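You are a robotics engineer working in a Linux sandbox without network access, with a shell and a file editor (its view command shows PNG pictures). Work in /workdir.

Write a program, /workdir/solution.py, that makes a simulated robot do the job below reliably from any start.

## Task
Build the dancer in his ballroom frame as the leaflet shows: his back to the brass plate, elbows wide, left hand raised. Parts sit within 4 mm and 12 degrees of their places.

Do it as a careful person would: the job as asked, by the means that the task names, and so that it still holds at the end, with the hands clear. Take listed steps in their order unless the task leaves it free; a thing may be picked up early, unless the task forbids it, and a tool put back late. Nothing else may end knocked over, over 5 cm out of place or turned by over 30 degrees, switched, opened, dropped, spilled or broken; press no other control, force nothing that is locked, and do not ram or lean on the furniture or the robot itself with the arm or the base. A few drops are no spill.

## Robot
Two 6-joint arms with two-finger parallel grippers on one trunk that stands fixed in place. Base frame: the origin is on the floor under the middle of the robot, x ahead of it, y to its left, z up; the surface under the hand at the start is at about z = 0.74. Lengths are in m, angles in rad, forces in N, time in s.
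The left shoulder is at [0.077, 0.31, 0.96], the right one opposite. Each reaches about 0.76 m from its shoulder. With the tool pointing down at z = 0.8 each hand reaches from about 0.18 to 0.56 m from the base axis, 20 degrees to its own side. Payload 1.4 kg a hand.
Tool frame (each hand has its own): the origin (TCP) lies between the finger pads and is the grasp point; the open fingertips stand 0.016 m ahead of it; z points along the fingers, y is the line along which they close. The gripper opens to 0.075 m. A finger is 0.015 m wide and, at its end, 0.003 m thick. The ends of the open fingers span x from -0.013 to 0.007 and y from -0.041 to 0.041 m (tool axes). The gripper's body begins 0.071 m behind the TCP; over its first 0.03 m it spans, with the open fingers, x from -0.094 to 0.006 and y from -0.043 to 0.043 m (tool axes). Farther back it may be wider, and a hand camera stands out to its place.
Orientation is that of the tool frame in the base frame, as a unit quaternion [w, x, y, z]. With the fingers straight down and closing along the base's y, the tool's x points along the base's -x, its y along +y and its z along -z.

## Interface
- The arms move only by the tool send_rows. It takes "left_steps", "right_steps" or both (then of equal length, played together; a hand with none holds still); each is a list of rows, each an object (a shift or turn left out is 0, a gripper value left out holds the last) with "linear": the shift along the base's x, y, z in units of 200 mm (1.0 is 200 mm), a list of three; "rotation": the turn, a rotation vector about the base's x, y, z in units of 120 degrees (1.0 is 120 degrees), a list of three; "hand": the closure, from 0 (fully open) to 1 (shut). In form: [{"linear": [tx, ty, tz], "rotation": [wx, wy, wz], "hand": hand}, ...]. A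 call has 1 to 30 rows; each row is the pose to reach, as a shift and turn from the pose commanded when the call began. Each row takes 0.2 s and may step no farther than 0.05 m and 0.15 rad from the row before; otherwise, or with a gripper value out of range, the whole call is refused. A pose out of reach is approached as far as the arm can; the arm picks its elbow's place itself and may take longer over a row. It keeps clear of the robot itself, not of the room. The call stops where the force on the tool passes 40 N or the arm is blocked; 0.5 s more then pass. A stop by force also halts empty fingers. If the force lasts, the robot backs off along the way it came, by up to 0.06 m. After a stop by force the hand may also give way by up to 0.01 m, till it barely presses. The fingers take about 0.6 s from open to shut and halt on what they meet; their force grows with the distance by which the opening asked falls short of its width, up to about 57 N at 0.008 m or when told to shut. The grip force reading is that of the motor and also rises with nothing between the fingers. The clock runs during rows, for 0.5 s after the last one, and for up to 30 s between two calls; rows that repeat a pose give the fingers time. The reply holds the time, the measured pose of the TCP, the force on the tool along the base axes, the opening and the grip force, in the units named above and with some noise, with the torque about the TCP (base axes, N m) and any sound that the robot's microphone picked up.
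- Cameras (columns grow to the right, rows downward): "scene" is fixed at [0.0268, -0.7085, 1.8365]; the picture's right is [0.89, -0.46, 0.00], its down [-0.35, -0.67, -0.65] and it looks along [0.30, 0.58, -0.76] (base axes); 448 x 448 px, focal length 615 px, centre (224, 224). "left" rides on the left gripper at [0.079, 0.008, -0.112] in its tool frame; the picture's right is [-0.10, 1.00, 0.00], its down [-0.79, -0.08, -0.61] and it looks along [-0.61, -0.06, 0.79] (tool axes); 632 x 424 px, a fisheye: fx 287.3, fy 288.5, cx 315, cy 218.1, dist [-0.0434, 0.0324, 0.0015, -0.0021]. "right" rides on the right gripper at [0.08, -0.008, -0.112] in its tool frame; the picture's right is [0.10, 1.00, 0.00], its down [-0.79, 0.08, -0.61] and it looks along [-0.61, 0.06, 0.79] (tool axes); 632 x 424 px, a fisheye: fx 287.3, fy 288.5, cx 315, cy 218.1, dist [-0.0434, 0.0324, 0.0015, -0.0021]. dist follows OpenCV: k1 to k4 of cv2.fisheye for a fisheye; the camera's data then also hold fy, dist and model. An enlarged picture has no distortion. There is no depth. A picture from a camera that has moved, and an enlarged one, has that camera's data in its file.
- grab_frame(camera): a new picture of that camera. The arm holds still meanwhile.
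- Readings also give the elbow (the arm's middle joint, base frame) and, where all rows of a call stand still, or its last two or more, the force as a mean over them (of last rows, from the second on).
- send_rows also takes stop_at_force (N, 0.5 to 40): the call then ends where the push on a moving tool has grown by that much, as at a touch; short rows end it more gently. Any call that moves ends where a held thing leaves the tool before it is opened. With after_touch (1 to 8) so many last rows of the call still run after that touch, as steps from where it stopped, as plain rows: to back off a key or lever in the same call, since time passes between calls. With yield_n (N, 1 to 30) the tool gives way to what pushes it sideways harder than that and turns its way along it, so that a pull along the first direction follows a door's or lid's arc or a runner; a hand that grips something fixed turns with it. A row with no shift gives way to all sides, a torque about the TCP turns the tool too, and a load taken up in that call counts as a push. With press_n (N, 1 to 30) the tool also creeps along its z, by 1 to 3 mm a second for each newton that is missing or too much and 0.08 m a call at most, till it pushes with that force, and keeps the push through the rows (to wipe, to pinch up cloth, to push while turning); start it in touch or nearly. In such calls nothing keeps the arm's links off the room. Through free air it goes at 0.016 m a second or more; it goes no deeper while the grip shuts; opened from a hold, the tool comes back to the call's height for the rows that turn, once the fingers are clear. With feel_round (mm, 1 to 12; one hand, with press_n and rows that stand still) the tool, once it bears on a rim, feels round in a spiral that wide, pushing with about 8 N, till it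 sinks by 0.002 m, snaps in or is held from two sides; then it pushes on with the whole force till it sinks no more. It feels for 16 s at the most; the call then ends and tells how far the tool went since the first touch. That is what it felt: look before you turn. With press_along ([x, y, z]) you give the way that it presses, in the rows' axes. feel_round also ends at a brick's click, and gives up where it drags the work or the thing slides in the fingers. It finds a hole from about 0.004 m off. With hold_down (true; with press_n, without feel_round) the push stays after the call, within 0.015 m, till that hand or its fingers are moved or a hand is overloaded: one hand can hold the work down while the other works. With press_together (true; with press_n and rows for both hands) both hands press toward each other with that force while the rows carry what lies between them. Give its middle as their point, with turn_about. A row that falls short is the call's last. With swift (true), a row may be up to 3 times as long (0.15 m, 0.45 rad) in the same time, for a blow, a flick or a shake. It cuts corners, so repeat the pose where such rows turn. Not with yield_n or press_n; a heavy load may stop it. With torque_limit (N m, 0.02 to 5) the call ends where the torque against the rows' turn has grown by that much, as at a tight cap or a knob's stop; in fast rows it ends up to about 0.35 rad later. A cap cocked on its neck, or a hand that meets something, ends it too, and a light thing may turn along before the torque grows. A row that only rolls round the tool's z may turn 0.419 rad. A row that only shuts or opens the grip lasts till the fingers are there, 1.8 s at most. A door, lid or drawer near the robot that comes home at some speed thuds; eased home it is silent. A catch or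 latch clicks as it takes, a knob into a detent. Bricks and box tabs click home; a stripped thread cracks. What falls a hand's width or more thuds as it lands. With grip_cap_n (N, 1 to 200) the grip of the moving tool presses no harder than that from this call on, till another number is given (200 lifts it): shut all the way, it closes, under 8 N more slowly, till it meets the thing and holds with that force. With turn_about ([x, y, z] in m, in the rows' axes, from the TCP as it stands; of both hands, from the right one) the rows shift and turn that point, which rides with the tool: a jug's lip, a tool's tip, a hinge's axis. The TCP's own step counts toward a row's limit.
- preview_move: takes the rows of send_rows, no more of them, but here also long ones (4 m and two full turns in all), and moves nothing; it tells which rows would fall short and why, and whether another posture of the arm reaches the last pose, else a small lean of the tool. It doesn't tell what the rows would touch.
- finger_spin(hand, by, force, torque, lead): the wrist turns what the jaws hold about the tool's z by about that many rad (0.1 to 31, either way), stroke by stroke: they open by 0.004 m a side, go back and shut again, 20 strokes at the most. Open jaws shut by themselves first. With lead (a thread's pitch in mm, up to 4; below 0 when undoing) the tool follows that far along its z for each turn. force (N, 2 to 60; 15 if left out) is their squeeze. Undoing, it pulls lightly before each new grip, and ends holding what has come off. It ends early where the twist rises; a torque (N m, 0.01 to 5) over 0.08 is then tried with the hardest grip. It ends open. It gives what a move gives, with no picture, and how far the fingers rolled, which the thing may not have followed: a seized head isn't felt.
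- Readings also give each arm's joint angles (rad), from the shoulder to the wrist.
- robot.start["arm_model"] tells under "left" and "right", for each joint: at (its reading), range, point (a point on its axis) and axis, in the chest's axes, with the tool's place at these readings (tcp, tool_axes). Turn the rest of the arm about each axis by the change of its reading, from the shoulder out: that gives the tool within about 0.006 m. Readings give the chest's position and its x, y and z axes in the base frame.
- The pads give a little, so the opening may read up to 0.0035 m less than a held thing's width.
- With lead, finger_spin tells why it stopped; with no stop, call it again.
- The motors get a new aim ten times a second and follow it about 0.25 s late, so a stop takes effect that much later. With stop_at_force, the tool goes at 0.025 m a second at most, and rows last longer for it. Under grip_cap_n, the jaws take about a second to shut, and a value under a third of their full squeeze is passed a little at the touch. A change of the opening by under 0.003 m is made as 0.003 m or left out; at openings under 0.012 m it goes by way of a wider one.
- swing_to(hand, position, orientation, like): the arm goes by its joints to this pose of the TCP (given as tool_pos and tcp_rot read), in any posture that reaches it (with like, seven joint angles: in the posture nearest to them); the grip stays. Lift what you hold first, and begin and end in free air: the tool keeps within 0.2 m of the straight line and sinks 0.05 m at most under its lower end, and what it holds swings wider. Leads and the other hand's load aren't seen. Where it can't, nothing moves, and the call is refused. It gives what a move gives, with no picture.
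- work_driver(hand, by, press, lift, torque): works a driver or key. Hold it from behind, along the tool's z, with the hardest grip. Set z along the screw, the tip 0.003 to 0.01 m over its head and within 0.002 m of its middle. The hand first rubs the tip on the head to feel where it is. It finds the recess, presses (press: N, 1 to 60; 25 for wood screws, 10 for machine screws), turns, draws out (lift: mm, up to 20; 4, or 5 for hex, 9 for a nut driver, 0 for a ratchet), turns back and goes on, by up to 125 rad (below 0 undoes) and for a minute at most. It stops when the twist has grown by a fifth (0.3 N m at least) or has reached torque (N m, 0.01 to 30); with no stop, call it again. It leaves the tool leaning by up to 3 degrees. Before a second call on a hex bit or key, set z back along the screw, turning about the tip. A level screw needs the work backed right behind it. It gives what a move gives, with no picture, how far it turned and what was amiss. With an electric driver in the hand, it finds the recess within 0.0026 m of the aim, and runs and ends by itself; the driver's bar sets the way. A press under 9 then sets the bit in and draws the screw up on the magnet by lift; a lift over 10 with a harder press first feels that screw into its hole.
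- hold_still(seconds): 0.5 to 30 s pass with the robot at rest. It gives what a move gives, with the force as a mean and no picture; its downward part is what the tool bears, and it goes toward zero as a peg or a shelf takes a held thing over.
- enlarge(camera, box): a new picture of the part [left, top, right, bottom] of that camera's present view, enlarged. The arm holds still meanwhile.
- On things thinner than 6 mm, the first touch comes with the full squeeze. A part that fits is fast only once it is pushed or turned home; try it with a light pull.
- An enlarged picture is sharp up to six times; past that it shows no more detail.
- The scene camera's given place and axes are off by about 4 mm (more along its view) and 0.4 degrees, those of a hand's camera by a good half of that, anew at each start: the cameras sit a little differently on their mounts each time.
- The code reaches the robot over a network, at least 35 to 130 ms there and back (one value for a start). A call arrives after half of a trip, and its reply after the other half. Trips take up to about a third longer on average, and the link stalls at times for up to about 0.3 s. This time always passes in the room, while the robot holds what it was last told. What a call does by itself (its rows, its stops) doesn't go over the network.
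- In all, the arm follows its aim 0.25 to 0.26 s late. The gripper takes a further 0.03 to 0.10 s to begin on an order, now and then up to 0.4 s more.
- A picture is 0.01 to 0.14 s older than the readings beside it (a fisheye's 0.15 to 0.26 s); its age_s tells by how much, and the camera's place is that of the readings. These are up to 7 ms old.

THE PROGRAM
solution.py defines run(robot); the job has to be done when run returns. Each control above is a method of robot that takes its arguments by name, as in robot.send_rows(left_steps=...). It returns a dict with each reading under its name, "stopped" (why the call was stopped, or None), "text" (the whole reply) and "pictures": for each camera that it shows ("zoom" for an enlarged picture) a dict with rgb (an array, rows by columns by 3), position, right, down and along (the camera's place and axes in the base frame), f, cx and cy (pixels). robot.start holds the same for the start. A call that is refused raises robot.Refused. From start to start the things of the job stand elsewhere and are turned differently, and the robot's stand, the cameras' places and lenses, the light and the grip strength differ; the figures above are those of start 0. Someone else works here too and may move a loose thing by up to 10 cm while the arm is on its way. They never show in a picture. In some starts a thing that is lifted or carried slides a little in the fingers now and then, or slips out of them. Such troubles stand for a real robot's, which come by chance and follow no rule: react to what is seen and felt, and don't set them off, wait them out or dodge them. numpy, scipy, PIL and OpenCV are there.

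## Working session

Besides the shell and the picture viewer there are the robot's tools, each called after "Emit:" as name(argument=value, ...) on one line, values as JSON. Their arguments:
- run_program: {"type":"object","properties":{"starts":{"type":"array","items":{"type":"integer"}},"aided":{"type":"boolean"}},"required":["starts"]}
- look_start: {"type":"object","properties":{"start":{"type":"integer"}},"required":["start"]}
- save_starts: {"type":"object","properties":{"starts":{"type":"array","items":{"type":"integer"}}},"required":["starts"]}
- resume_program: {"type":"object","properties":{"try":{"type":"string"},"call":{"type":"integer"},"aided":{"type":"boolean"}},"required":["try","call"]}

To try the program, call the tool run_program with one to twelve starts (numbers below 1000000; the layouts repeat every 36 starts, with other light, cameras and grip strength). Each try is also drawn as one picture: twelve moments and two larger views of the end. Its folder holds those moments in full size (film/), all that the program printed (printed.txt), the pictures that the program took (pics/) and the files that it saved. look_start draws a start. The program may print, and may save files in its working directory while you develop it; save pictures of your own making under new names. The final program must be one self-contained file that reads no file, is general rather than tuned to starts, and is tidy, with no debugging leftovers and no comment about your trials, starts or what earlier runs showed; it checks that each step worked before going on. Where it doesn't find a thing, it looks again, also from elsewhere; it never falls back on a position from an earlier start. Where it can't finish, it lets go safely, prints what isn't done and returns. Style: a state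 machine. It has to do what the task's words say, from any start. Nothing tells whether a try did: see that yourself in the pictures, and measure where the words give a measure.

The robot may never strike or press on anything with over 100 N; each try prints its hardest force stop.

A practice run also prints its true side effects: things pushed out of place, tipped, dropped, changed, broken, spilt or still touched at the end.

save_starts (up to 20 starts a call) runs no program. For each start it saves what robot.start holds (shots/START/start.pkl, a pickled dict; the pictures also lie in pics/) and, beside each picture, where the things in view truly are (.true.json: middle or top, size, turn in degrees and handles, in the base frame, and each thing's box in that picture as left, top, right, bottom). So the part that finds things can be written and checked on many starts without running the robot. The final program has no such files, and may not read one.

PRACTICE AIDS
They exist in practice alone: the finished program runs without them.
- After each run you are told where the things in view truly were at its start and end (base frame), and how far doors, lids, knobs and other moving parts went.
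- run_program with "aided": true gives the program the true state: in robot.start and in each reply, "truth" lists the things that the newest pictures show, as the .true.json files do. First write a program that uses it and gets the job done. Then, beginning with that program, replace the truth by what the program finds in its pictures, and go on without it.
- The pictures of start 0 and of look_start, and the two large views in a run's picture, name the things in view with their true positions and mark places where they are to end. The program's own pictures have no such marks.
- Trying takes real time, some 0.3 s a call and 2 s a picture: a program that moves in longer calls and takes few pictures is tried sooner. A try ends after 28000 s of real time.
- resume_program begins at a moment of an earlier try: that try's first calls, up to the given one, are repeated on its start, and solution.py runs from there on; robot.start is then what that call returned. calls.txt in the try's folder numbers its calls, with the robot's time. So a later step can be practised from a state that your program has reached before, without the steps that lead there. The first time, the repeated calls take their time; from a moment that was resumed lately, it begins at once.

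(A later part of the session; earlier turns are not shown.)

```bash
cd /workdir/dev; cat a_geom.py b_shape.py d_parts.py
```

```text
import functools
import time

import cv2
import numpy as np
from scipy import ndimage
from scipy.linalg import block_diag
from scipy.sparse import csr_matrix
from scipy.sparse.csgraph import dijkstra
from scipy.spatial import ConvexHull, cKDTree
from scipy.spatial.transform import Rotation

cv2.setNumThreads(1)
MM = 0.001
DEG = np.pi / 180
EX, EY, EZ = np.eye(3)


# ---------------------------------------------------------------- poses (4 x 4 matrices)

def unit(v):
    v = np.asarray(v, float)
    return v / (np.linalg.norm(v, axis=-1, keepdims=True) + 1e-12)


def cross(a, b):
    a, b = np.asarray(a), np.asarray(b)
    return a[..., [1, 2, 0]] * b[..., [2, 0, 1]] - a[..., [2, 0, 1]] * b[..., [1, 2, 0]]


def turn(vector):
    """Rotation matrices of rotation vectors."""
    vector = np.asarray(vector, float)
    if vector.ndim == 1:
        return cv2.Rodrigues(vector)[0]
    return Rotation.from_rotvec(vector).as_matrix()


def turn_vector(matrix):
    return Rotation.from_matrix(matrix).as_rotvec()


def pose(rotation=None, position=(0, 0, 0)):
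    rotation = np.eye(3) if rotation is None else np.asarray(rotation, float)
    position = np.asarray(position, float)
    out = np.zeros(np.broadcast_shapes(rotation.shape[:-2], position.shape[:-1]) + (4, 4))
    out[..., :3, :3] = rotation
    out[..., :3, 3] = position
    out[..., 3, 3] = 1
    return out


def inverse(T):
    back = np.swapaxes(T[..., :3, :3], -1, -2)
    return pose(back, -(back @ T[..., :3, 3:])[..., 0])


def apply(T, points):
    points = np.asarray(points, float)
    if T.ndim == 2:
        return points @ T[:3, :3].T + T[:3, 3]
    return points @ np.swapaxes(T[..., :3, :3], -1, -2) + T[..., None, :3, 3]


def shifted(T, offset):
    out = T.copy()
    out[..., :3, 3] += offset
    return out


def gap(A, B):
    """Distance and angle between two poses."""
    cosine = (np.einsum('...ij,...ij->...', A[..., :3, :3], B[..., :3, :3]) - 1) / 2
    return np.linalg.norm(A[..., :3, 3] - B[..., :3, 3], axis=-1), np.arccos(np.clip(cosine, -1, 1))


def between(A, B, share):
    """Poses that share of the way from A to B."""
    share = np.asarray(share, float)[..., None]
    return pose(turn(turn_vector(B[:3, :3] @ A[:3, :3].T) * share) @ A[:3, :3], A[:3, 3] + (B[:3, 3] - A[:3, 3]) * share)


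def grid(*axes):
    """All combinations of the values, one array for each axis."""
    return [values.ravel() for values in np.meshgrid(*axes, indexing='ij')]


def frame(z, x_hint):
    """Rotation with the given z axis and an x axis as near to the hint as can be."""
    z = unit(z)
    y = unit(cross(z, x_hint))
    return np.stack([cross(y, z), y, np.broadcast_to(z, y.shape)], -1)


def about(axis, angle):
    """Rotation matrices about a coordinate axis (0, 1 or 2) for an array of angles."""
    angle = np.asarray(angle, float)
    out = np.zeros(angle.shape + (3, 3))
    i, j = (axis + 1) % 3, (axis + 2) % 3
    out[..., axis, axis] = 1
    out[..., i, i] = out[..., j, j] = np.cos(angle)
    out[..., j, i] = np.sin(angle)
    out[..., i, j] = -np.sin(angle)
    return out


# ---------------------------------------------------------------- arm kinematics
# Joints: base, shoulder, elbow, wrist pitch, wrist yaw, roll. At zero the upper arm stands up
# and the forearm and the tool point ahead.

BASE = {'left': np.array([0.06, 0.3, 0.96]), 'right': np.array([0.06, -0.3, 0.96])}
JOINT_AXES = (2, 1, 1, 1, 2, 0)
JOINT_OFFSETS = np.array([[0, 0, 0], [0.02, 0, 0], [0, 0, 0.264], [0.245, 0, 0.06], [0.074, 0, 0], [0, 0, 0]])
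FLANGE_TO_TOOL = pose([[0, 0, 1], [0, 1, 0], [-1, 0, 0]], [0.1663, 0, -0.044])
JOINT_LOW = np.array([-2.2, -1.536, -1.536, -1.536, -1.536, -2.059])
JOINT_HIGH = np.array([2.2, 2.059, 1.483, 1.536, 1.536, 2.059])


def links(side, q):
    """Poses of the six links and of the tool for joint angles of shape (..., 6)."""
    q = np.asarray(q, float)
    T = pose(position=BASE[side])
    out = []
    for j in range(6):
        T = T @ pose(about(JOINT_AXES[j], q[..., j]), JOINT_OFFSETS[j])
        out.append(T)
    return out + [T @ FLANGE_TO_TOOL]


def forward(side, q):
    return links(side, q)[-1]


def solve_joints(side, T):
    """Joint angles for tool poses; the elbow is stretched where a pose is out of reach."""
    flange = T @ inverse(FLANGE_TO_TOOL)
    wrist = flange[..., :3, 3] - BASE[side]
    base = np.arctan2(wrist[..., 1], wrist[..., 0])
    R = about(2, -base) @ flange[..., :3, :3]
    pitch = np.arctan2(-R[..., 2, 0], R[..., 0, 0])
    pitch = np.where(pitch < -2, pitch + 2 * np.pi, pitch)
    yaw = np.arcsin(np.clip(R[..., 1, 0], -1, 1))
    roll = np.arctan2(-R[..., 1, 2], R[..., 1, 1])
    r = np.hypot(wrist[..., 0], wrist[..., 1]) - 0.02 - 0.074 * np.cos(pitch)
    z = wrist[..., 2] + 0.074 * np.sin(pitch)
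    upper, fore = 0.264, np.hypot(0.245, 0.06)
    cosine = (r * r + z * z - upper ** 2 - fore ** 2) / (2 * upper * fore)
    bend = np.arccos(np.clip(cosine, -1, 1))
    shoulder = np.arctan2(r, z) - np.arctan2(fore * np.sin(bend), upper + fore * np.cos(bend))
    elbow = bend - np.arctan2(0.245, 0.06)
    return np.stack([base, shoulder, elbow, pitch - shoulder - elbow, yaw, roll], -1)


def slack(q):
    """How far (rad) joint angles keep from the joints' limits and from a stretched elbow."""
    stretch = (q[..., 2] + np.arctan2(0.245, 0.06) - 0.3) / 2
    return np.minimum(np.minimum(q - JOINT_LOW, JOINT_HIGH - q).min(-1), stretch)


def jacobian(side, q, point):
    """Motion (shift, then turn) of a point that rides on the hand, for each joint."""
    frames = links(side, q)
    axes = np.array([frames[j][:3, JOINT_AXES[j]] for j in range(6)])
    origins = np.array([frames[j][:3, 3] for j in range(6)])
    return np.vstack([cross(axes, point - origins).T, axes.T])
from a_geom import *


# ---------------------------------------------------------------- solid shapes

GREY, BLACK, WHITE, WOOD, RED, GREEN, BROWN, STEEL, BRASS, PAPER, BLUE = range(11)
OUTLINE, CREASE, HOLE, PRINT = range(4)


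class Piece:
    """A convex body whose skin is stretched over rings of points (mm)."""

    def __init__(self, rings, colour, seen=True, solid=True):
        rings = np.asarray(rings, float) * MM
        middles = rings.mean(1)
        if cross(rings[0, 0] - middles[0], rings[0, 1] - middles[0]) @ (middles[-1] - middles[0]) < 0:
            rings = rings[:, ::-1]
        self.rings, self.colour, self.seen, self.solid = rings, colour, seen, solid
        after = np.roll(rings, -1, 1)
        walls = unit(cross(after[1:] - rings[:-1], rings[1:] - after[:-1]) * 1e6)
        caps = unit(cross(rings - middles[:, None], after - middles[:, None]).sum(1) * 1e6)
        faces = np.concatenate([np.broadcast_to(-caps[0], walls[:1].shape), walls,
                                np.broadcast_to(caps[-1], walls[:1].shape)])
        self.edges = np.concatenate([np.stack([rings, after, faces[:-1], faces[1:]], 2),
                                     np.stack([rings[:-1], rings[1:], np.roll(walls, 1, 1), walls], 2)]).reshape(-1, 4, 3)
        self.points = rings.reshape(-1, 3)
        planes = ConvexHull(self.points).equations
        self.planes = planes[np.unique(np.round(planes * [30, 30, 30, 3000]), axis=0, return_index=True)[1]]
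        self.middle = (self.points.min(0) + self.points.max(0)) / 2
        self.radius = np.linalg.norm(self.points - self.middle, axis=1).max()

    def depth(self, points):
        """How far points lie outside the piece (negative inside)."""
        return (points @ self.planes[:, :3].T + self.planes[:, 3]).max(-1)

    def hides(self, points, eye):
        """Whether the piece lies between each point and the eye."""
        room = -(points @ self.planes[:, :3].T + self.planes[:, 3] + 0.35 * MM)
        rate = (eye - points) @ self.planes[:, :3].T
        with np.errstate(divide='ignore', invalid='ignore'):
            t = room / rate
        return np.where(rate < 0, t, 0).max(1).clip(0) < np.where(rate >= 0, t, 1).min(1).clip(max=1)

    def skin(self, spacing):
        """Points spread over the surface, with their normals."""
        rings = np.concatenate([self.rings[:1] * 0 + self.rings[0].mean(0), self.rings,
                                self.rings[:1] * 0 + self.rings[-1].mean(0)])
        after = np.roll(rings, -1, 1)
        corners = np.stack([rings[:-1], after[:-1], after[1:], rings[1:]], 2).reshape(-1, 4, 3)
        triangles = np.concatenate([corners[:, :3], corners[:, [0, 2, 3]]])
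        normals = cross(triangles[:, 1] - triangles[:, 0], triangles[:, 2] - triangles[:, 0])
        area = np.cumsum(np.linalg.norm(normals, axis=1) / 2)
        count = int(area[-1] / spacing ** 2) + 4
        k = np.arange(count) + 0.5
        pick = np.searchsorted(area, k / count * area[-1])
        u, v = np.sqrt(k * 0.7548777 % 1), k * 0.5698403 % 1
        weights = np.stack([1 - u, u * (1 - v), u * v], 1)
        return np.einsum('ni,nij->nj', weights, triangles[pick]), unit(normals[pick] * 1e9)


class Mark:
    """A closed line (mm) on a flat face: the rim of a hole, or the border of a print."""

    def __init__(self, corners, normal, kind=HOLE, colour=BLACK):
        corners = np.asarray(corners, float) * MM
        after = np.roll(corners, -1, 0)
        outward = cross(after - corners, normal)
        outward = unit(outward * np.sign(np.sum(outward * (corners - corners.mean(0)), 1))[:, None])
        self.edges = np.stack([corners, after, outward, np.broadcast_to(normal, corners.shape)], 1)
        self.kind, self.colour = kind, colour


class Shape:
    """A rigid thing made of pieces and marks."""

    def __init__(self, *items):
        self.pieces = [item for item in items if isinstance(item, Piece) and item.solid]
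        drawn = [item for item in items if isinstance(item, Mark) or item.seen]
        self.edges = np.concatenate([item.edges for item in drawn])
        self.colours = np.concatenate([np.full(len(item.edges), item.colour) for item in drawn])
        self.kinds = np.concatenate([np.full(len(item.edges), getattr(item, 'kind', OUTLINE)) for item in drawn])
        self.sharp = np.sum(self.edges[:, 2] * self.edges[:, 3], 1) < np.cos(50 * DEG)
        self.points = np.concatenate([piece.points for piece in self.pieces])
        self.hull = self.points[ConvexHull(self.points).vertices]
        self.middle, self.half = (self.points.min(0) + self.points.max(0)) / 2, np.ptp(self.points, axis=0) / 2
        self.radius = np.linalg.norm(self.points - self.middle, axis=1).max()
        self.balls = np.array([[*piece.middle, piece.radius] for piece in self.pieces])
        self.skins, self.field, self.bundles = {}, None, None

    def depth(self, points):
        return np.min([piece.depth(points) for piece in self.pieces], 0)

    def distance(self, points):
        """Like depth, but read from a grid that ends 30 mm around the shape."""
        if self.field is None:
            cell = max(self.radius / 50, 1.3 * MM)
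            low, high = self.points.min(0) - 30 * MM, self.points.max(0) + 30 * MM
            axes = [np.arange(a, b + cell, cell, np.float32) for a, b in zip(low, high)]
            layers = np.stack(np.meshgrid(*axes, indexing='ij'), -1)
            self.field = cell, low, np.array([self.depth(layer) for layer in layers], np.float32)
        cell, low, values = self.field
        index = ((points - low) / cell + 0.5).astype(np.int32)
        flat = np.ravel_multi_index(np.moveaxis(index, -1, 0), values.shape, 'clip')
        return values.ravel()[flat]

    def hides(self, points, eye):
        rays = unit(points - eye)
        to_balls = self.balls[:, :3] - eye
        along = rays @ to_balls.T
        near = (np.sum(to_balls ** 2, 1) - along ** 2 < self.balls[:, 3] ** 2) \
            & (along - self.balls[:, 3] < np.linalg.norm(points - eye, axis=1)[:, None])
        hidden = np.zeros(len(points), bool)
        for k in np.flatnonzero(near.any(0)):
            test = near[:, k] & ~hidden
            if test.any():
                hidden[test] = self.pieces[k].hides(points[test], eye)
        return hidden

    def skin(self, spacing):
        """Points, normals and colours of the outer surface."""
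        if spacing not in self.skins:
            found = [(*piece.skin(spacing), piece.colour) for piece in self.pieces]
            points, normals = (np.concatenate([f[i] for f in found]) for i in (0, 1))
            colours = np.concatenate([np.full(len(f[0]), f[2]) for f in found])
            outer = self.depth(points + normals * 0.6 * MM) > 0
            self.skins[spacing] = points[outer], normals[outer], colours[outer]
        return self.skins[spacing]

    def cloud(self):
        """Points on the faces and along the edges, in bundles of 24 neighbours."""
        if self.bundles is None:
            spacing = float(np.clip(self.radius / 16, 2.5 * MM, 12 * MM))
            points = [self.skin(spacing)[0], self.points]
            for piece in self.pieces:
                for a, b, first, second in piece.edges:
                    if first @ second < 0.7:
                        points.append(np.linspace(a, b, int(np.linalg.norm(b - a) / spacing * 2) + 2)[1:-1])
            points = np.concatenate(points)
            points = points[np.unique(np.round(points / spacing * 2), axis=0, return_index=True)[1]]
            self.bundles = np.array(bundled(points, 24), np.float32)
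        return self.bundles

    def lines(self, eye, spacing):
        """The edges that show from the eye: edge numbers, shares along them, and kinds."""
        a, b, first, second = self.edges.transpose(1, 0, 2)
        view = unit(eye - (a + b) / 2)
        f, s = np.sum(first * view, 1), np.sum(second * view, 1)
        body = self.kinds == OUTLINE
        outline = body & (f * s < 0)
        chosen = np.flatnonzero(outline | (body & self.sharp & (f > 0.1) & (s > 0.1)) | (~body & (s > 0.25)))
        lengths = np.linalg.norm(cross(b[chosen] - a[chosen], view[chosen]), axis=1) \
            * np.where(self.kinds[chosen] == HOLE, 2, 1)
        ends = np.cumsum(lengths)
        at = np.arange(spacing / 2, ends[-1] if len(ends) else 0, spacing)
        k = np.searchsorted(ends, at)
        index = chosen[k]
        kinds = np.where(body[index] & ~outline[index], CREASE, self.kinds[index])
        return index, 1 - (ends[k] - at) / lengths[k], kinds

    def contour(self, eye, spacing):
        """Visible edge points with their tangents, outward directions across the view, kinds and colours."""
        index, share, kinds = self.lines(eye, spacing)
        a, b, first, second = self.edges[index].transpose(1, 0, 2)
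        points = a + (b - a) * share[:, None]
        view = unit(points - eye)
        across = unit(cross(view, b - a) * 1e3)
        outward = np.where((kinds <= CREASE)[:, None], first + second, first)
        across *= np.where(np.sum(across * outward, 1) < 0, -1, 1)[:, None]
        keep = ~self.hides(points + across * (kinds == OUTLINE)[:, None] * 0.4 * MM, eye)
        found = dict(points=points, along=cross(across, view), across=across, kinds=kinds,
                     colours=self.colours[index], index=index, share=share)
        return {name: values[keep] for name, values in found.items()}


def bundled(points, size):
    if len(points) <= size:
        return [np.resize(points, (size, 3))]
    order = np.argsort(points[:, np.ptp(points, axis=0).argmax()])
    cut = max(round(len(points) / 2 / size), 1) * size
    return bundled(points[order[:cut]], size) + bundled(points[order[cut:]], size)


def oval(a, b, power=2.0, count=24):
    t = np.arange(count) * 2 * np.pi / count
    c, s = np.cos(t), np.sin(t)
    return np.stack([a * np.sign(c) * np.abs(c) ** (2 / power), b * np.sign(s) * np.abs(s) ** (2 / power)], 1)


def square(a, b=None, angle=0):
    corners = np.array([[1, 1], [-1, 1], [-1, -1], [1, -1]]) * [a, a if b is None else b]
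    return corners @ about(2, angle * DEG)[:2, :2].T


def ring(outline, level, at=(0, 0), axis=2):
    """An outline set across a coordinate axis."""
    return np.insert(np.asarray(outline, float) + at, axis, level, axis=1)


def loft(colour, sections, power=2.0, at=(0, 0), axis=2, count=24):
    """A body with oval sections (level, half width, half depth[, shift, shift])."""
    return Piece([ring(oval(s[1], s[2], power, count) + (s[3:5] if len(s) > 3 else 0), s[0], at, axis)
                  for s in sections], colour)


def lathe(colour, sections, at=(0, 0), axis=2, count=24):
    return loft(colour, [(level, radius, radius) for level, radius in sections], 2.0, at, axis, count)


def block(colour, x, y, z, seen=True):
    outline = square((x[1] - x[0]) / 2, (y[1] - y[0]) / 2) + [np.mean(x), np.mean(y)]
    return Piece([ring(outline, level) for level in z], colour, seen)


def peg(at, low, high, angle=0, half=3.0, colour=STEEL, tip=(1.4, 2.2)):
    return Piece([ring(square(h, angle=angle), level, at)
                  for level, h in ((low, half), (high - tip[1], half), (high, half - tip[0]))], colour)


def hole(at, level, facing, angle=0, half=3.05):
    return Mark(ring(square(half, angle=angle), level, at), facing * EZ)


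def stick(colour, start, end, radii, count=12):
    axes = frame(np.subtract(end, start), [0.3, 0.5, 0.1])
    return Piece([ring(oval(r, r, 2, count), 0) @ axes.T + p for p, r in zip((start, end), radii)], colour)


def hollowed(rings, colour):
    """The pieces of a body that isn't convex along its length."""
    return [Piece(rings, colour, solid=False)] + [Piece(rings[k:k + 2], colour, seen=False) for k in range(len(rings) - 1)]


def rounded(corners, radius):
    """A convex polygon, given anticlockwise, grown by a radius."""
    corners = np.asarray(corners, float)
    sides = np.roll(corners, -1, 0) - corners
    after = np.arctan2(-sides[:, 0], sides[:, 1])
    before = np.roll(after, 1)
    angles = before[:, None] + ((after - before) % (2 * np.pi))[:, None] * np.linspace(0, 1, 4)
    return (corners[:, None] + radius * np.stack([np.cos(angles), np.sin(angles)], -1)).reshape(-1, 2)
from c_vision import *


# ---------------------------------------------------------------- the kit (mm)
# A part's origin is the lower mouth of its hole, and z runs up the hole.

def disc(x, low):
    return lathe(WOOD, [(low, 8.55), (low + 2.2, 9.7), (low + 6.7, 9.7), (low + 8.9, 8.55)], (x, 0), count=20)


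def bore(height, angle=0, half=3.05):
    return hole((0, 0), height, 1, angle, half), hole((0, 0), 0, -1, angle, half)


def scapula(side):
    outline = rounded([(-21, 4.85), (-17.4, -27.3), (6.7, -2.3), (6.75, 4.85)], 3) * [side, 1]
    return Shape(Piece([ring(outline, y, axis=1) for y in (-26.3, -22.5)], RED),
                 block(RED, (-9.7, 9.7), (-22.5, 9.55), (0, 7.8)), *bore(7.8, 15 * side))


def bow_tie(side):
    outline = np.array([(0.5, 58.3), (7.8, 55.1), (7.8, 63.5), (0.5, 60.3)]) * [side, 1]
    return Piece([ring(outline, y, axis=1) for y in (13.3, 15.8)], BLACK)


SHAPES = {
    'shoe': Shape(
        loft(BLACK, [(0, 10.2, 25.6, 0, 12.85), (5, 10.5, 25.6, 0, 12.85), (9, 10.25, 25.1, 0, 12.7),
                     (14, 9, 14.1, 0, 2.15)], 2.6, count=28), *bore(14)),
    'shin': Shape(lathe(GREY, [(0, 7.9), (17, 9.05), (32, 10.3), (45, 10.4), (58, 9.05)], count=20), *bore(58)),
    'thigh': Shape(lathe(GREY, [(0, 9.65), (18, 11.9), (32, 12.75), (46, 13.45), (59, 12.6)], count=20), *bore(59)),
    'pelvis': Shape(
        loft(GREY, [(0, 28.3, 14.7), (6, 31, 18), (14, 31.2, 18.55), (22, 29.1, 18.1), (30, 24.55, 16.1)], 2.64, count=28),
        peg((0, 0), 30, 74, half=4), hole((-16.65, 0), 0, -1), hole((16.65, 0), 0, -1)),
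    'waist ring': Shape(
        loft(WHITE, [(0, 23.9, 15.9), (1.5, 24.5, 16.55), (9.5, 24.5, 16.55), (11, 23.9, 15.9)], 2.35, count=28),
        *bore(11, half=4.05)),
    'chest': Shape(
        loft(WHITE, [(0, 24.35, 16.3), (12, 30.65, 18.85), (26, 36.9, 20.5), (36, 40, 20), (42, 40.7, 18.05)], 2.7, count=28),
        loft(WHITE, [(42, 19.1, 17.6), (55, 19.1, 15.9), (63, 17.7, 13.35), (67.8, 11.4, 9.8)], 2.7),
        bow_tie(-1), bow_tie(1), block(BLACK, (-1, 1), (-21, -19), (17, 38)), peg((0, 0), 67.8, 93.8),
        peg((-30.7, 0), 42, 65.9, -15), peg((30.7, 0), 42, 65.9, 15), hole((0, 0), 0, -1, half=4.05)),
    'left scapula': scapula(-1),
    'right scapula': scapula(1),
    'upper arm': Shape(
        lathe(WHITE, [(0, 8.05), (4, 10.65), (9, 10.95), (14, 10.65), (18, 8.05)], count=20),
        loft(WHITE, [(6.3, 9, 8.9, 0, 9), (18, 10.75, 9, 0, 9), (27.8, 10.2, 9, 0, 9)], 2.75, axis=0, count=20),
        loft(WOOD, [(27.8, 9.5, 9, 0, 9), (44.85, 8, 8.9, 0, 9)], 2.75, axis=0, count=20),
        block(WOOD, (44.85, 48.5), (-5.9, 5.9), (1, 8.4)), disc(55.5, 0), peg((55.5, 0), 8.9, 17.3), *bore(18)),
    'raised forearm': Shape(
        loft(WOOD, [(0, 8.5, 8.5), (4, 9.6, 9.6), (16, 9.5, 9.5, 2.2, 0), (33, 8.7, 8.7, 6.4, 0),
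                    (50, 7.05, 7.05, 11.4, 0)], count=20), peg((11.4, 0), 50, 58.9), hole((0, 0), 0, -1)),
    'level forearm': Shape(
        disc(0, 0), block(WOOD, (7, 10.7), (-5.85, 5.85), (0.5, 8.4)),
        loft(WOOD, [(10.7, 7.8, 8.85), (20, 8.6, 8.85), (30, 8.15, 8.85), (36.9, 6.7, 8.85)], 2.9, axis=0, count=20),
        block(WOOD, (36.9, 40.4), (-5.85, 5.85), (-8.4, -0.5)), disc(47.45, -8.9), peg((47.45, 0), 0, 8.4), *bore(8.9)),
    'raised hand': Shape(
        loft(WOOD, [(0, 7.05, 7.05), (8, 7.1, 8.9), (17, 5.6, 10), (28, 4, 9.45), (37, 2.6, 5.35)], count=20),
        stick(WOOD, (0, -5.6, 11.3), (0, -14.4, 21), (3.2, 2.55)), hole((0, 0), 0, -1)),
    'level hand': Shape(
        disc(0, 0), block(WOOD, (7, 11.7), (-5.9, 5.9), (0.5, 8)),
        loft(WOOD, [(10.7, 5.2, 7.5, 0, 1.6), (19, 4.95, 9.9, 0, 1.6), (27, 4.4, 9.7, 0, 1.6), (34, 3.6, 8.7, 0, 1.6),
                    (39.9, 2.65, 5.2, 0, 1.6)], axis=0, count=16),
        stick(WOOD, (15.5, 0, 7), (25, 0, 13.6), (3.4, 2.7)), *bore(8.9)),
    'neck ring': Shape(lathe(WOOD, [(0, 8.5), (11.1, 7.6)], count=20), *bore(11.1)),
    'head': Shape(
        loft(WOOD, [(0, 7, 8, 0, 0.8), (6, 11.25, 13.2, 0, 0.8), (14, 14.2, 16.5), (22, 15.15, 17.5, 0, -0.6),
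                    (27, 15.35, 17.65, 0, -0.6)], count=20),
        loft(BLACK, [(27, 15.4, 17.7), (32, 14.7, 16.85), (38.4, 11.05, 13.35), (41.4, 6.7, 8.25), (42.4, 2.5, 3)],
             at=(0, -0.6), count=20),
        loft(BLACK, [(12.3, 10.6, 10.5), (20, 15, 13), (27, 15.5, 12.9)], at=(0, -5.3), count=20),
        stick(WOOD, (0, 17.4, 13), (0, 15, 21), (2.4, 1.5), 8), hole((0, 0), 0, -1)),
}

PLINTH = Shape(
    Piece([ring(square(80 - inset, 62.5 - inset), z)
           for z, inset in ((0, 1.8), (0.6, 0.5), (1.8, 0), (14.2, 0), (15.5, 0.5), (16, 1.8))], BROWN),
    *[peg((x, -7.5), 16, 164, tip=(1.25, 2.8)) for x in (-16.65, 16.65)],
    Mark(ring(square(50.5, 8.75), 16.8, (0, -49.25)), EZ, PRINT, BRASS))



# ---------------------------------------------------------------- the table (mm, from the point between its two mats)

def stands(side):
    """The wooden stands on a mat, on which the kit is packed."""
    pegs = [(29.6, 39.9, 8), (109.8, 84.9, 8), (109.8, 27.9, 8), (34.9, -54.7, 45.9)]
    pieces = [block(WOOD, (14.4, 43.3), sorted((-63.5 * side, -46.25 * side)), (8, 45.9))]
    if side > 0:
        pegs.append((-42.2, 54.9, 8))
    else:
        pegs.append((-125.2, 74.8, 21.3))
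        pieces += [lathe(WOOD, [(8, 7.9), (21.3, 7.9)], (-125.2, -74.8), count=16),
                   block(WOOD, (-109.3, -97.3), (-80.8, -68.8), (8, 13.7))]
    return Shape(*pieces, *[peg((x, y * side), z, z + 7, half=2.65, colour=WOOD, tip=(1.3, 2)) for x, y, z in pegs])


TABLE_HEIGHT, MAT_HEIGHT = 0.74, 8 * MM
TABLE_LOW, TABLE_HIGH = np.array([-0.195, -0.61]), np.array([0.604, 0.61])
MAT_HALF, MAT_OFFSET = np.array([0.1445, 0.1046]), 0.26
MAT = Shape(block(GREEN, (-144.5, 144.5), (-104.6, 104.6), (7.9, 8)))
STANDS = [stands(1), stands(-1)]
BASKET = Shape(block(BLUE, (183, 481), (396, 603), (0, 88)), block(WHITE, (220, 450), (420, 580), (88, 135)))
LEAFLET = Shape(Piece([ring([(0, 1), (2, 1), (155, 263), (153, 263)], y, axis=1) for y in (-211.7, 211.7)], PAPER),
                block(PAPER, (2, 190), (-211.7, 211.7), (0, 2), seen=False))


# ---------------------------------------------------------------- the robot (mm; the hand in tool axes)

def finger(side, tip):
    """One finger, measured from its pad."""
    sections = [(tip, -5.4, 6.4, -0.3, 2.4), (-12.6, -28, 6.6, 0.5, 6.8), (-38, -51.4, 6.4, 2.3, 17.6),
                (-51, -66, 6.5, 3, 22.8), (-63, -92, 7, 4.2, 23.2)]
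    return Shape(*hollowed([[(back, side * inner, z), (front, side * inner, z), (front, side * outer, z),
                             (back, side * outer, z)] for z, back, front, inner, outer in sections], BLACK))


FINGERS = {side: finger(side, 13.4) for side in (1, -1)}
SOLID_FINGERS = {side: finger(side, 15) for side in (1, -1)}
PALM = Shape(block(BLACK, (-94, 6), (-44, 44), (-90, -63)), lathe(BLACK, [(-195, 30), (-90, 30)], (-44, 0), count=12),
             block(BLACK, (-94, -66), (-17, 17), (-114, -90)),
             block(BLACK, (-20, 76), (-11, 11), (-132, -116)), block(BLACK, (72, 104), (-21, 21), (-138, -104)))
RAILS = Shape(block(BLACK, (-94, 7), (-62, 62), (-92, -62)))
HAND_ROOM = Shape(block(BLACK, (-60, 10), (-55, 55), (-63, 20)))
WIDEST = 0.075
BEAM = Shape(block(BLACK, (-80, 163), (-434, 434), (794, 860)), block(BLACK, (-75, -10), (-30, 30), (860, 1400)))
# Balls that cover an arm: link, centre in the link's axes, radius.
BALLS = [(0, (0, 0, -60), 50), (1, (0, 0, 0), 55), (1, (0, 0, 65), 45), (1, (0, 0, 130), 45), (1, (0, 0, 195), 48),
         (2, (0, 0, 0), 55), (2, (20, 0, 50), 50), (2, (80, 0, 60), 45), (2, (135, 0, 60), 42), (2, (190, 0, 60), 42),
         (3, (0, 0, 0), 45), (3, (74, 0, 65), 45), (3, (35, 0, 40), 40)]
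```

```bash
cd /workdir/dev; cat c_vision.py e_belief.py
```

```text
from b_shape import *


# ---------------------------------------------------------------- pictures

def hidden(points, eye, things):
    """Which points the things (shape and pose) cover from the eye."""
    rays = unit(points - eye)
    covered = np.zeros(len(points), bool)
    for shape, T in things:
        to_middle = apply(T, shape.middle) - eye
        test = ~covered & (to_middle @ to_middle - (rays @ to_middle).clip(0) ** 2 < shape.radius ** 2)
        if test.any():
            back = inverse(T)
            covered[test] = shape.hides(apply(back, points[test]), apply(back, eye))
    return covered


class Picture:
    """One camera picture. Its chain of nodes gives the camera's pose in the room."""

    def __init__(self, data, chain=None):
        self.rgb = np.ascontiguousarray(data['rgb'])
        self.size = np.array(self.rgb.shape[1::-1])
        self.focal = np.array([data['f'], data.get('fy', data['f'])])
        self.centre = np.array([data['cx'], data['cy']]) - 0.5
        self.fisheye = np.array(data['dist']) if data.get('model') == 'fisheye' else None
        axes = np.array([data['right'], data['down'], data['along']]).T
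        self.read = pose(Rotation.from_matrix(axes).as_matrix(), data['position'])
        self.chain = chain or [Node(self.read)]
        self.blockers, self.grey = [], np.zeros(3, np.float32)
        self.open = self.bare = None
        self.axis = self.rays(self.size / 2)
        self.cone = np.arccos(self.rays(self.size * np.array([[0, 0], [0, 1], [1, 0], [1, 1]])) @ self.axis).max()

    @property
    def pose(self):
        return chained(self.chain)

    def freeze(self, anchor):
        """Keeps the camera and the hands where they are now, as seen from a node, whatever the robot does next."""
        back = inverse(anchor.pose)
        self.chain = anchor.chain + [Node(back @ self.pose), self.chain[-1]]
        self.blockers = [(shape, anchor.chain + [Node(back @ chained(chain))]) for shape, chain in self.blockers]
        return self

    def stretch(self, angle):
        k, sq = self.fisheye, angle ** 2
        return 1 + sq * (k[0] + sq * (k[1] + sq * (k[2] + sq * k[3])))

    def pixels(self, points):
        """Pixels of points given in the camera's axes."""
        flat, depth = points[..., :2], points[..., 2:]
        if self.fisheye is None:
            return flat / np.maximum(depth, 1e-4) * self.focal + self.centre
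        radius = np.linalg.norm(flat, axis=-1, keepdims=True) + 1e-9
        angle = np.minimum(np.arctan2(radius, depth), 1.5)
        return flat / radius * angle * self.stretch(angle) * self.focal + self.centre

    def rays(self, pixels):
        """Directions of pixels in the camera's axes."""
        flat = (pixels - self.centre) / self.focal
        radius = np.linalg.norm(flat, axis=-1, keepdims=True) + 1e-9
        angle = np.arctan(radius) if self.fisheye is None else radius / self.stretch(radius / self.stretch(radius))
        return np.concatenate([flat / radius * np.sin(angle), np.cos(angle)], -1)

    def project(self, points):
        return self.pixels(apply(inverse(self.pose), points))

    def contains(self, pixels, border=2):
        inside = ((pixels > border) & (pixels < self.size - 1 - border)).all(-1)
        if self.fisheye is not None:
            inside &= np.linalg.norm(pixels - self.centre, axis=-1) < 300
        return inside

    def may_show(self, shape, T):
        middle = apply(inverse(self.pose) @ T, shape.middle)
        distance = np.linalg.norm(middle)
        return distance < shape.radius or np.arccos(middle @ self.axis / distance) < self.cone + np.arcsin(shape.radius / distance)

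    def scale(self, points):
        """Pixels per metre at points given in the camera's axes."""
        return self.focal[0] / (points[..., 2].clip(0.02) if self.fisheye is None else np.linalg.norm(points, axis=-1))

    @functools.lru_cache(maxsize=6)
    def levels(self):
        """Log brightness and two log colour ratios, in full size and halved up to four times."""
        logs = np.log(cv2.GaussianBlur(self.rgb.astype(np.float32), (0, 0), 0.7) + 10)
        levels = [cv2.transform(logs, np.array([[1 / 3, 1 / 3, 1 / 3], [1, -1, 0], [0, -1, 1]], np.float32))]
        for _ in range(4):
            levels.append(cv2.pyrDown(levels[-1]))
        return levels

    def sample(self, pixels, level=0):
        places = (pixels.reshape(pixels.shape[0], -1, 2) / 2 ** level).astype(np.float32)
        values = cv2.remap(self.levels()[level], places, None, cv2.INTER_LINEAR, borderMode=cv2.BORDER_REPLICATE)
        return values.reshape(pixels.shape[:-1] + (3,)) - self.grey

    def hidden(self, points, things=(), but=None):
        """Which points are covered by the things or by the hands, but for the one shape that ends in this node."""
        hands = [(shape, chained(chain)) for shape, chain in self.blockers if chain[-1] is not but]
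        return hidden(points, self.pose[:3, 3], list(things) + hands)

    def explain(self, things, height):
        """Notes which pixels are left open by the hands and by the things, and gives where they meet a level."""
        camera = self.pose
        column, row = np.meshgrid(*[np.arange(1.5, n, 4) for n in self.size])
        rays = self.rays(np.stack([column, row], -1)) @ camera[:3, :3].T
        points = camera[:3, 3] + rays * ((height - camera[2, 3]) / rays[..., 2:].clip(max=-0.05))
        covered = self.hidden(points.reshape(-1, 3), things).reshape(row.shape)
        self.open = ndimage.binary_erosion((rays[..., 2] < -0.05) & ~covered, border_value=1)
        return points

    def open_at(self, pixels):
        column, row = np.moveaxis((pixels.clip(0, self.size - 5) / 4).astype(int), -1, 0)
        return self.contains(pixels) & self.open[row, column]


# Each paint against the table's grey: log brightness and the two log colour ratios, then how widely they scatter.
PAINTS = np.array([[-0.1, 0, 0.04, 0.45, 0.09, 0.09], [-0.8, 0, 0.01, 0.5, 0.1, 0.1], [0.55, 0, 0, 0.4, 0.09, 0.09],
                   [0.1, 0.2, -0.31, 0.6, 0.09, 0.12], [-0.15, 0.9, -0.08, 0.6, 0.25, 0.15], [-0.27, -0.34, -0.04, 0.4, 0.13, 0.12],
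                   [-0.28, 0.3, -0.13, 0.45, 0.11, 0.1], [0, 0, 0, 1.5, 0.2, 0.25], [0.1, 0.2, -0.7, 0.6, 0.15, 0.25],
                   [0.5, 0.03, -0.05, 0.28, 0.1, 0.1], [0.1, -0.22, 0.22, 0.6, 0.15, 0.15]], np.float32)


def looks_like(values, colours, leeway=(1, 1, 1)):
    """How well sampled values match the paints, from 0 to 1."""
    paint = PAINTS[colours]
    away = ((values - paint[..., :3]) / (paint[..., 3:] * np.float32(leeway))) ** 2
    return 1 / (1 + (away.sum(-1) / 2) ** 2)


# ---------------------------------------------------------------- fitting shapes to pictures

class Node:
    """A pose. With a spread (m and rad, own axes, or a covariance) a fit may move it from where it is expected."""

    def __init__(self, T, spread=None):
        self.T = T.copy()
        self.expect(spread)

    def expect(self, spread, T=None):
        self.prior = (self.T if T is None else T).copy()
        self.weight = None
        if spread is not None:
            spread = np.asarray(spread, float)
            self.weight = np.linalg.inv(spread) if spread.ndim == 2 else np.diag(np.repeat(spread, 6 // len(spread)) ** -2.)
        return self

    def offset(self):
        return twist(inverse(self.prior) @ self.T)


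def twist(T):
    return np.concatenate([T[:3, 3], cv2.Rodrigues(T[:3, :3])[0][:, 0]])


def untwist(vector):
    return pose(turn(vector[3:]), vector[:3])


def chained(chain):
    T = chain[0].T
    for node in chain[1:]:
        T = T @ node.T
    return T


class Trace:
    """The edges that a picture shows near the contour of one shape."""
    STEPS = 14

    def __init__(self, picture, shape, chain, others, reach, count):
        self.picture, self.shape, self.chain = picture, shape, chain
        T = chained(chain)
        seen = inverse(picture.pose) @ T
        extent = min(shape.radius, np.linalg.norm(apply(seen, shape.middle)) * picture.cone * 0.8)
        self.spacing = max(0.6 * MM, 8 * extent / count)
        found = shape.contour(inverse(seen)[:3, 3], self.spacing)
        points = apply(seen, found['points'])
        keep = picture.contains(picture.pixels(points), 4) & (points[:, 2] > 0.02)
        if keep.any():
            clear = found['points'][keep] + found['across'][keep] * 0.5 * MM
            keep[keep] = ~picture.hidden(apply(T, clear), others, chain[-1])
        self.found = found = {name: values[keep] for name, values in found.items()}
        self.count = int(keep.sum())
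        if self.count:
            self.search(points[keep], found['along'] @ seen[:3, :3].T, found['across'] @ seen[:3, :3].T, reach)

    def search(self, points, along, across, reach):
        """Keeps the three best edges across each contour point, as planes through the camera."""
        picture, kinds = self.picture, self.found['kinds']
        scale = picture.scale(points)
        self.pixel = 1 / np.median(scale)
        self.step = step = max(reach / (self.STEPS - 3), 0.7 * self.pixel)
        level = int(np.clip(np.log2(step / self.pixel) + 0.3, 0, 4))
        base = picture.pixels(points)
        per_across = picture.pixels(points + across * step) - base
        per_along = picture.pixels(points + along * max(step, 1.5 * self.pixel)) - base
        places = base[:, None, None] + np.arange(-self.STEPS, self.STEPS + 1)[:, None, None] * per_across[:, None, None] \
            + np.arange(-2, 3)[:, None] * per_along[:, None, None] * 0.8
        samples = picture.sample(places, level)
        values = samples.mean(2)
        slope = (values[:, 2:] - values[:, :-2]) * [1, 1.3, 1.3]
        strength = np.linalg.norm(slope, axis=-1)
        left, middle, right = strength[:, :-2], strength[:, 1:-1], strength[:, 2:]
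        sharp = (middle - 0.6 * ndimage.minimum_filter1d(middle, 7, axis=1)).clip(0)
        floor = 0.02 + 1.5 * np.percentile(strength, 35)
        worth = sharp ** 2 / (sharp ** 2 + floor ** 2) * (1 + sharp.clip(max=1)) * (middle >= left) * (middle > right)
        inner = looks_like(values[:, :-4], self.found['colours'][:, None], (3, 1.5, 1.5))
        brighter = slope[:, 1:-1, 0] > 0
        worth *= np.where((kinds == HOLE)[:, None], 0.15 + 0.85 * brighter, 0.15 + 0.85 * inner)
        worth *= picture.contains(places[:, 2:-2, 2])
        best = np.argsort(-worth, 1)[:, :3]
        left, middle, right, self.worth = (np.take_along_axis(v, best, 1) for v in (left, middle, right, worth))
        fine = ((left - right) / np.minimum(2 * (left - 2 * middle + right), -1e-9)).clip(-0.5, 0.5)
        offsets = (best - self.STEPS + 2 + fine) * step
        self.planes = unit(cross(points[:, None] + across[:, None] * offsets[..., None], along[:, None]))
        self.planes *= np.sign(np.sum(self.planes * across[:, None], -1))[..., None]

    def match(self, width):
        """Contour points in the room, the normals of their edges' planes, their misses, and their weights."""
        camera = self.picture.pose
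        points = apply(chained(self.chain), self.found['points'])
        planes = self.planes @ camera[:3, :3].T
        misses = np.einsum('nkj,nj->nk', planes, points - camera[:3, 3])
        chance = self.worth * np.exp(-0.5 * (misses / width) ** 2)
        weights = chance / (chance.sum(1, keepdims=True) + 0.12)
        total = weights.sum(1) + 1e-9
        return points, np.einsum('nk,nkj->nj', weights, planes) / total[:, None], (weights * misses).sum(1) / total, total

    def support(self):
        """For each contour point, how surely an edge lies right on it."""
        if not self.count:
            return np.zeros(0)
        misses = np.einsum('nkj,nj->nk', self.planes, apply(inverse(self.picture.pose) @ chained(self.chain), self.found['points']))
        return (self.worth.clip(max=1) ** 1.5 * np.exp(-0.5 * (misses / (0.4 * MM + 0.6 * self.pixel)) ** 2)).max(1)


def ladder(reach, finest=1.3 * MM):
    """Search distances from coarse to fine."""
    return np.geomspace(reach, finest, max(int(np.log2(reach / finest) + 1.7), 2))


class Fit:
    """Moves the free nodes until the shapes' contours lie on the pictures' edges.

    views: for each picture, the things (shape, chain) to fit and the things that only hide them.
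    tied: further free nodes, and the inverse of their joint covariance.
    """

    def __init__(self, views, reaches, count=160, tied=((), np.zeros((0, 0)))):
        chains = [chain for picture, things, _ in views for chain in [picture.chain] + [c for _, c in things]]
        own = {id(node): node for chain in chains for node in chain if node.weight is not None}
        self.nodes = list(tied[0]) + list(own.values())
        self.slot = {id(node): slice(6 * k, 6 * k + 6) for k, node in enumerate(self.nodes)}
        self.H = self.weight = block_diag(tied[1], *[node.weight for node in own.values()])
        for reach in reaches:
            self.traces = []
            for picture, things, blockers in views:
                placed = [(shape, chained(chain)) for shape, chain in list(things) + list(blockers)]
                self.traces += [Trace(picture, shape, chain, placed[:k] + placed[k + 1:], reach, count)
                                for k, (shape, chain) in enumerate(things)]
            for share in (0.6, 0.45, 0.33, 0.25) if self.nodes else ():
                self.step(reach * share)

    def offsets(self):
        return np.concatenate([node.offset() for node in self.nodes])

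    def levers(self, trace, points, normals):
        """How each free node moves a trace's points along the normals, as seen from its camera."""
        rows = np.zeros((len(points), len(self.weight)))
        for sign, chain in ((1, trace.chain), (-1, trace.picture.chain)):
            T = np.eye(4)
            for node in chain:
                T = T @ node.T
                if id(node) in self.slot:
                    shift, arm = normals @ T[:3, :3], (points - T[:3, 3]) @ T[:3, :3]
                    rows[:, self.slot[id(node)]] += sign * np.hstack([shift, cross(arm, shift)])
        return rows

    def equations(self, width):
        H, g = self.weight.copy(), self.weight @ self.offsets()
        for trace in self.traces:
            if trace.count:
                spread = max(width, 0.8 * trace.step)
                points, normals, misses, weights = trace.match(spread)
                rows = self.levers(trace, points, normals)
                weights = weights * min(1, 30 / trace.count) / ((0.35 * MM) ** 2 + spread ** 2)
                H += rows.T @ (rows * weights[:, None])
                g += rows.T @ (weights * misses)
        return H, g

    def step(self, width):
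        self.H, g = self.equations(width)
        change = -np.linalg.solve(self.H, g)
        for node in self.nodes:
            node.T = node.T @ untwist(change[self.slot[id(node)]])

    def undo(self):
        for node in self.nodes:
            node.T = node.prior

    def covariance(self, node):
        s = self.slot[id(node)]
        return np.linalg.inv(self.H)[s, s]

    def support(self, node=None):
        """The share of the contour (of the thing that ends in this node) that lies on edges, and its point count."""
        found = [t.support() for t in self.traces if node is None or t.chain[-1] is node]
        found = np.concatenate(found) if found else []
        return (float(np.mean(found)) if len(found) else 0.0), len(found)
from d_parts import *


# ---------------------------------------------------------------- what the robot believes

class Estimate(Node):
    """A pose whose uncertainty the belief keeps, in the room or on a carrier (table, plinth or hand)."""
    carrier = None

    @property
    def chain(self):
        return (self.carrier.chain if self.carrier else []) + [self]

    @property
    def pose(self):
        return chained(self.chain)

    def sensitivity(self):
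        return np.eye(6)

    def correct(self, change):
        self.T = self.T @ untwist(change)


class Hand(Estimate):
    """Where a tool truly is. It differs from the reading by an offset and a sag in each joint, by a fixed twist,
    by a small twist that holds only near the present posture, and by a twist of the arm's base."""
    SPREAD = np.array([.012, .02, .02, .045, .045, .045] + [.05] * 5 + [.004] * 6 + [.001] * 3 + [.004] * 3
                      + [.007, .004, .004, .008, .02, .001])
    LOCAL = slice(17, 23)

    def __init__(self, side):
        super().__init__(np.eye(4))
        self.side, self.errors, self.q = side, np.zeros(len(self.SPREAD)), np.zeros(6)

    def loads(self, q):
        """The lever (m) with which the weight of the arm bends each joint."""
        frames = links(self.side, q)
        weight_at = (frames[6] @ [-0.04, 0, -0.12, 1])[..., :3]
        return np.stack([np.sum(cross(EZ, weight_at - frames[j][..., :3, 3]) * frames[j][..., :3, JOINT_AXES[j]], -1)
                         for j in range(6)], -1)

    def bend(self, q):
        return self.errors[:6] + np.append(0, self.errors[6:11]) * self.loads(q)

    def tip(self):
        return untwist(self.errors[11:17] + self.errors[self.LOCAL])

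    def stand(self):
        base = pose(position=BASE[self.side])
        return base @ untwist(self.errors[23:]) @ inverse(base)

    def true(self, q):
        return self.stand() @ forward(self.side, q + self.bend(q)) @ self.tip()

    def joints(self, T, rough=False):
        """The joint readings at which the tool truly has these poses."""
        q = solve_joints(self.side, inverse(self.stand()) @ T @ inverse(self.tip()))
        if rough:
            return q - self.bend(self.q)
        return q - self.bend(q - self.bend(q - self.bend(q)))

    def sensitivity(self):
        back = np.kron(np.eye(2), self.T[:3, :3].T)
        by_joint = back @ jacobian(self.side, self.q + self.bend(self.q), self.T[:3, 3])
        by_base = np.eye(6)
        by_base[:3, 3:] = cross(np.eye(3), self.T[:3, 3] - BASE[self.side]).T
        return np.hstack([by_joint, (by_joint * self.loads(self.q))[:, 1:], np.eye(6), np.eye(6), back @ by_base])

    def correct(self, change):
        self.errors += change
        self.T = self.true(self.q)


class Thing(Estimate):
    """A rigid thing."""

    def __init__(self, kind, shape, T, carrier=None):
        super().__init__(T)
        self.kind, self.shape, self.carrier = kind, shape, carrier

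    @property
    def middle(self):
        return apply(self.pose, self.shape.middle)

    def put(self, T, carrier):
        """Sets the thing's pose in the room, and lets it ride on a carrier from now on."""
        self.T, self.carrier = inverse(carrier.pose) @ T, carrier

    def scatter(self, shift, lift, tilt, yaw, up=EZ):
        """The covariance, in own axes, of a play about the thing's middle: across and along a direction in the room."""
        back = self.pose[:3, :3].T @ frame(up, [0.8, 0.5, 0.33])
        carry = np.block([[back, cross(np.eye(3), self.shape.middle) @ back], [np.zeros((3, 3)), back]])
        return carry * np.square([shift, shift, lift, tilt, tilt, yaw]) @ carry.T


class Belief:
    """A Kalman filter over both hands, both camera mounts and all things."""

    def __init__(self):
        self.slots, self.P = {}, np.zeros((0, 0))

    def restart(self, estimate, covariance):
        """Makes an estimate independent of all others."""
        if estimate not in self.slots:
            self.slots[estimate] = slice(len(self.P), len(self.P) + len(covariance))
            self.P = block_diag(self.P, covariance)
        s = self.slots[estimate]
        self.P[s] = self.P[:, s] = 0
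        self.P[s, s] = covariance

    def loosen(self, estimate, covariance):
        s = self.slots[estimate]
        self.P[s, s] += covariance

    def forget(self, estimate):
        s = self.slots.pop(estimate)
        size = s.stop - s.start
        self.P = np.delete(np.delete(self.P, s, 0), s, 1)
        self.slots = {e: t if t.start < s.start else slice(t.start - size, t.stop - size) for e, t in self.slots.items()}

    def moved(self, hand, q):
        """Takes a new joint reading; the farther the arm went, the less of its local error stays."""
        way = np.abs(q - hand.q).max()
        keep = np.exp(-way / 1.2 - min(20 * way, 0.08))
        s = np.arange(len(self.P))[self.slots[hand]][Hand.LOCAL]
        self.P[s] *= keep
        self.P[:, s] *= keep
        self.P[s, s] += (1 - keep ** 2) * Hand.SPREAD[Hand.LOCAL] ** 2
        hand.errors[Hand.LOCAL] *= keep
        hand.q = q
        hand.T = hand.true(q)

    def relate(self, views):
        """The estimates that the views depend on, and how their poses follow the filter's state."""
        chains = [chain for picture, things, _ in views for chain in [picture.chain] + [c for _, c in things]]
        nodes = list(dict.fromkeys(node for chain in chains for node in chain if node in self.slots))
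        A = np.zeros((6 * len(nodes), len(self.P)))
        for k, node in enumerate(nodes):
            A[6 * k:6 * k + 6, self.slots[node]] = node.sensitivity()
            node.expect(None)
        return nodes, A

    def propose(self, views, reach, count=160, nudges=()):
        """Fits the views. The fit has to be accepted or undone before anything else is done."""
        nodes, A = self.relate(views)
        weight = np.linalg.inv(A @ self.P @ A.T + np.eye(len(A)) * 1e-10)
        for node, T in nudges:
            node.T = T
        fit = Fit(views, ladder(reach), count, (nodes, weight))
        fit.A = A
        return fit

    def accept(self, fit):
        n = len(fit.A)
        gain = self.P @ fit.A.T @ fit.weight[:n, :n]
        change = gain @ fit.offsets()[:n]
        self.P -= gain @ (np.linalg.inv(fit.weight[:n, :n]) - np.linalg.inv(fit.H)[:n, :n]) @ gain.T
        self.P = (self.P + self.P.T) / 2
        fit.undo()
        for estimate, s in self.slots.items():
            estimate.correct(change[s])
```

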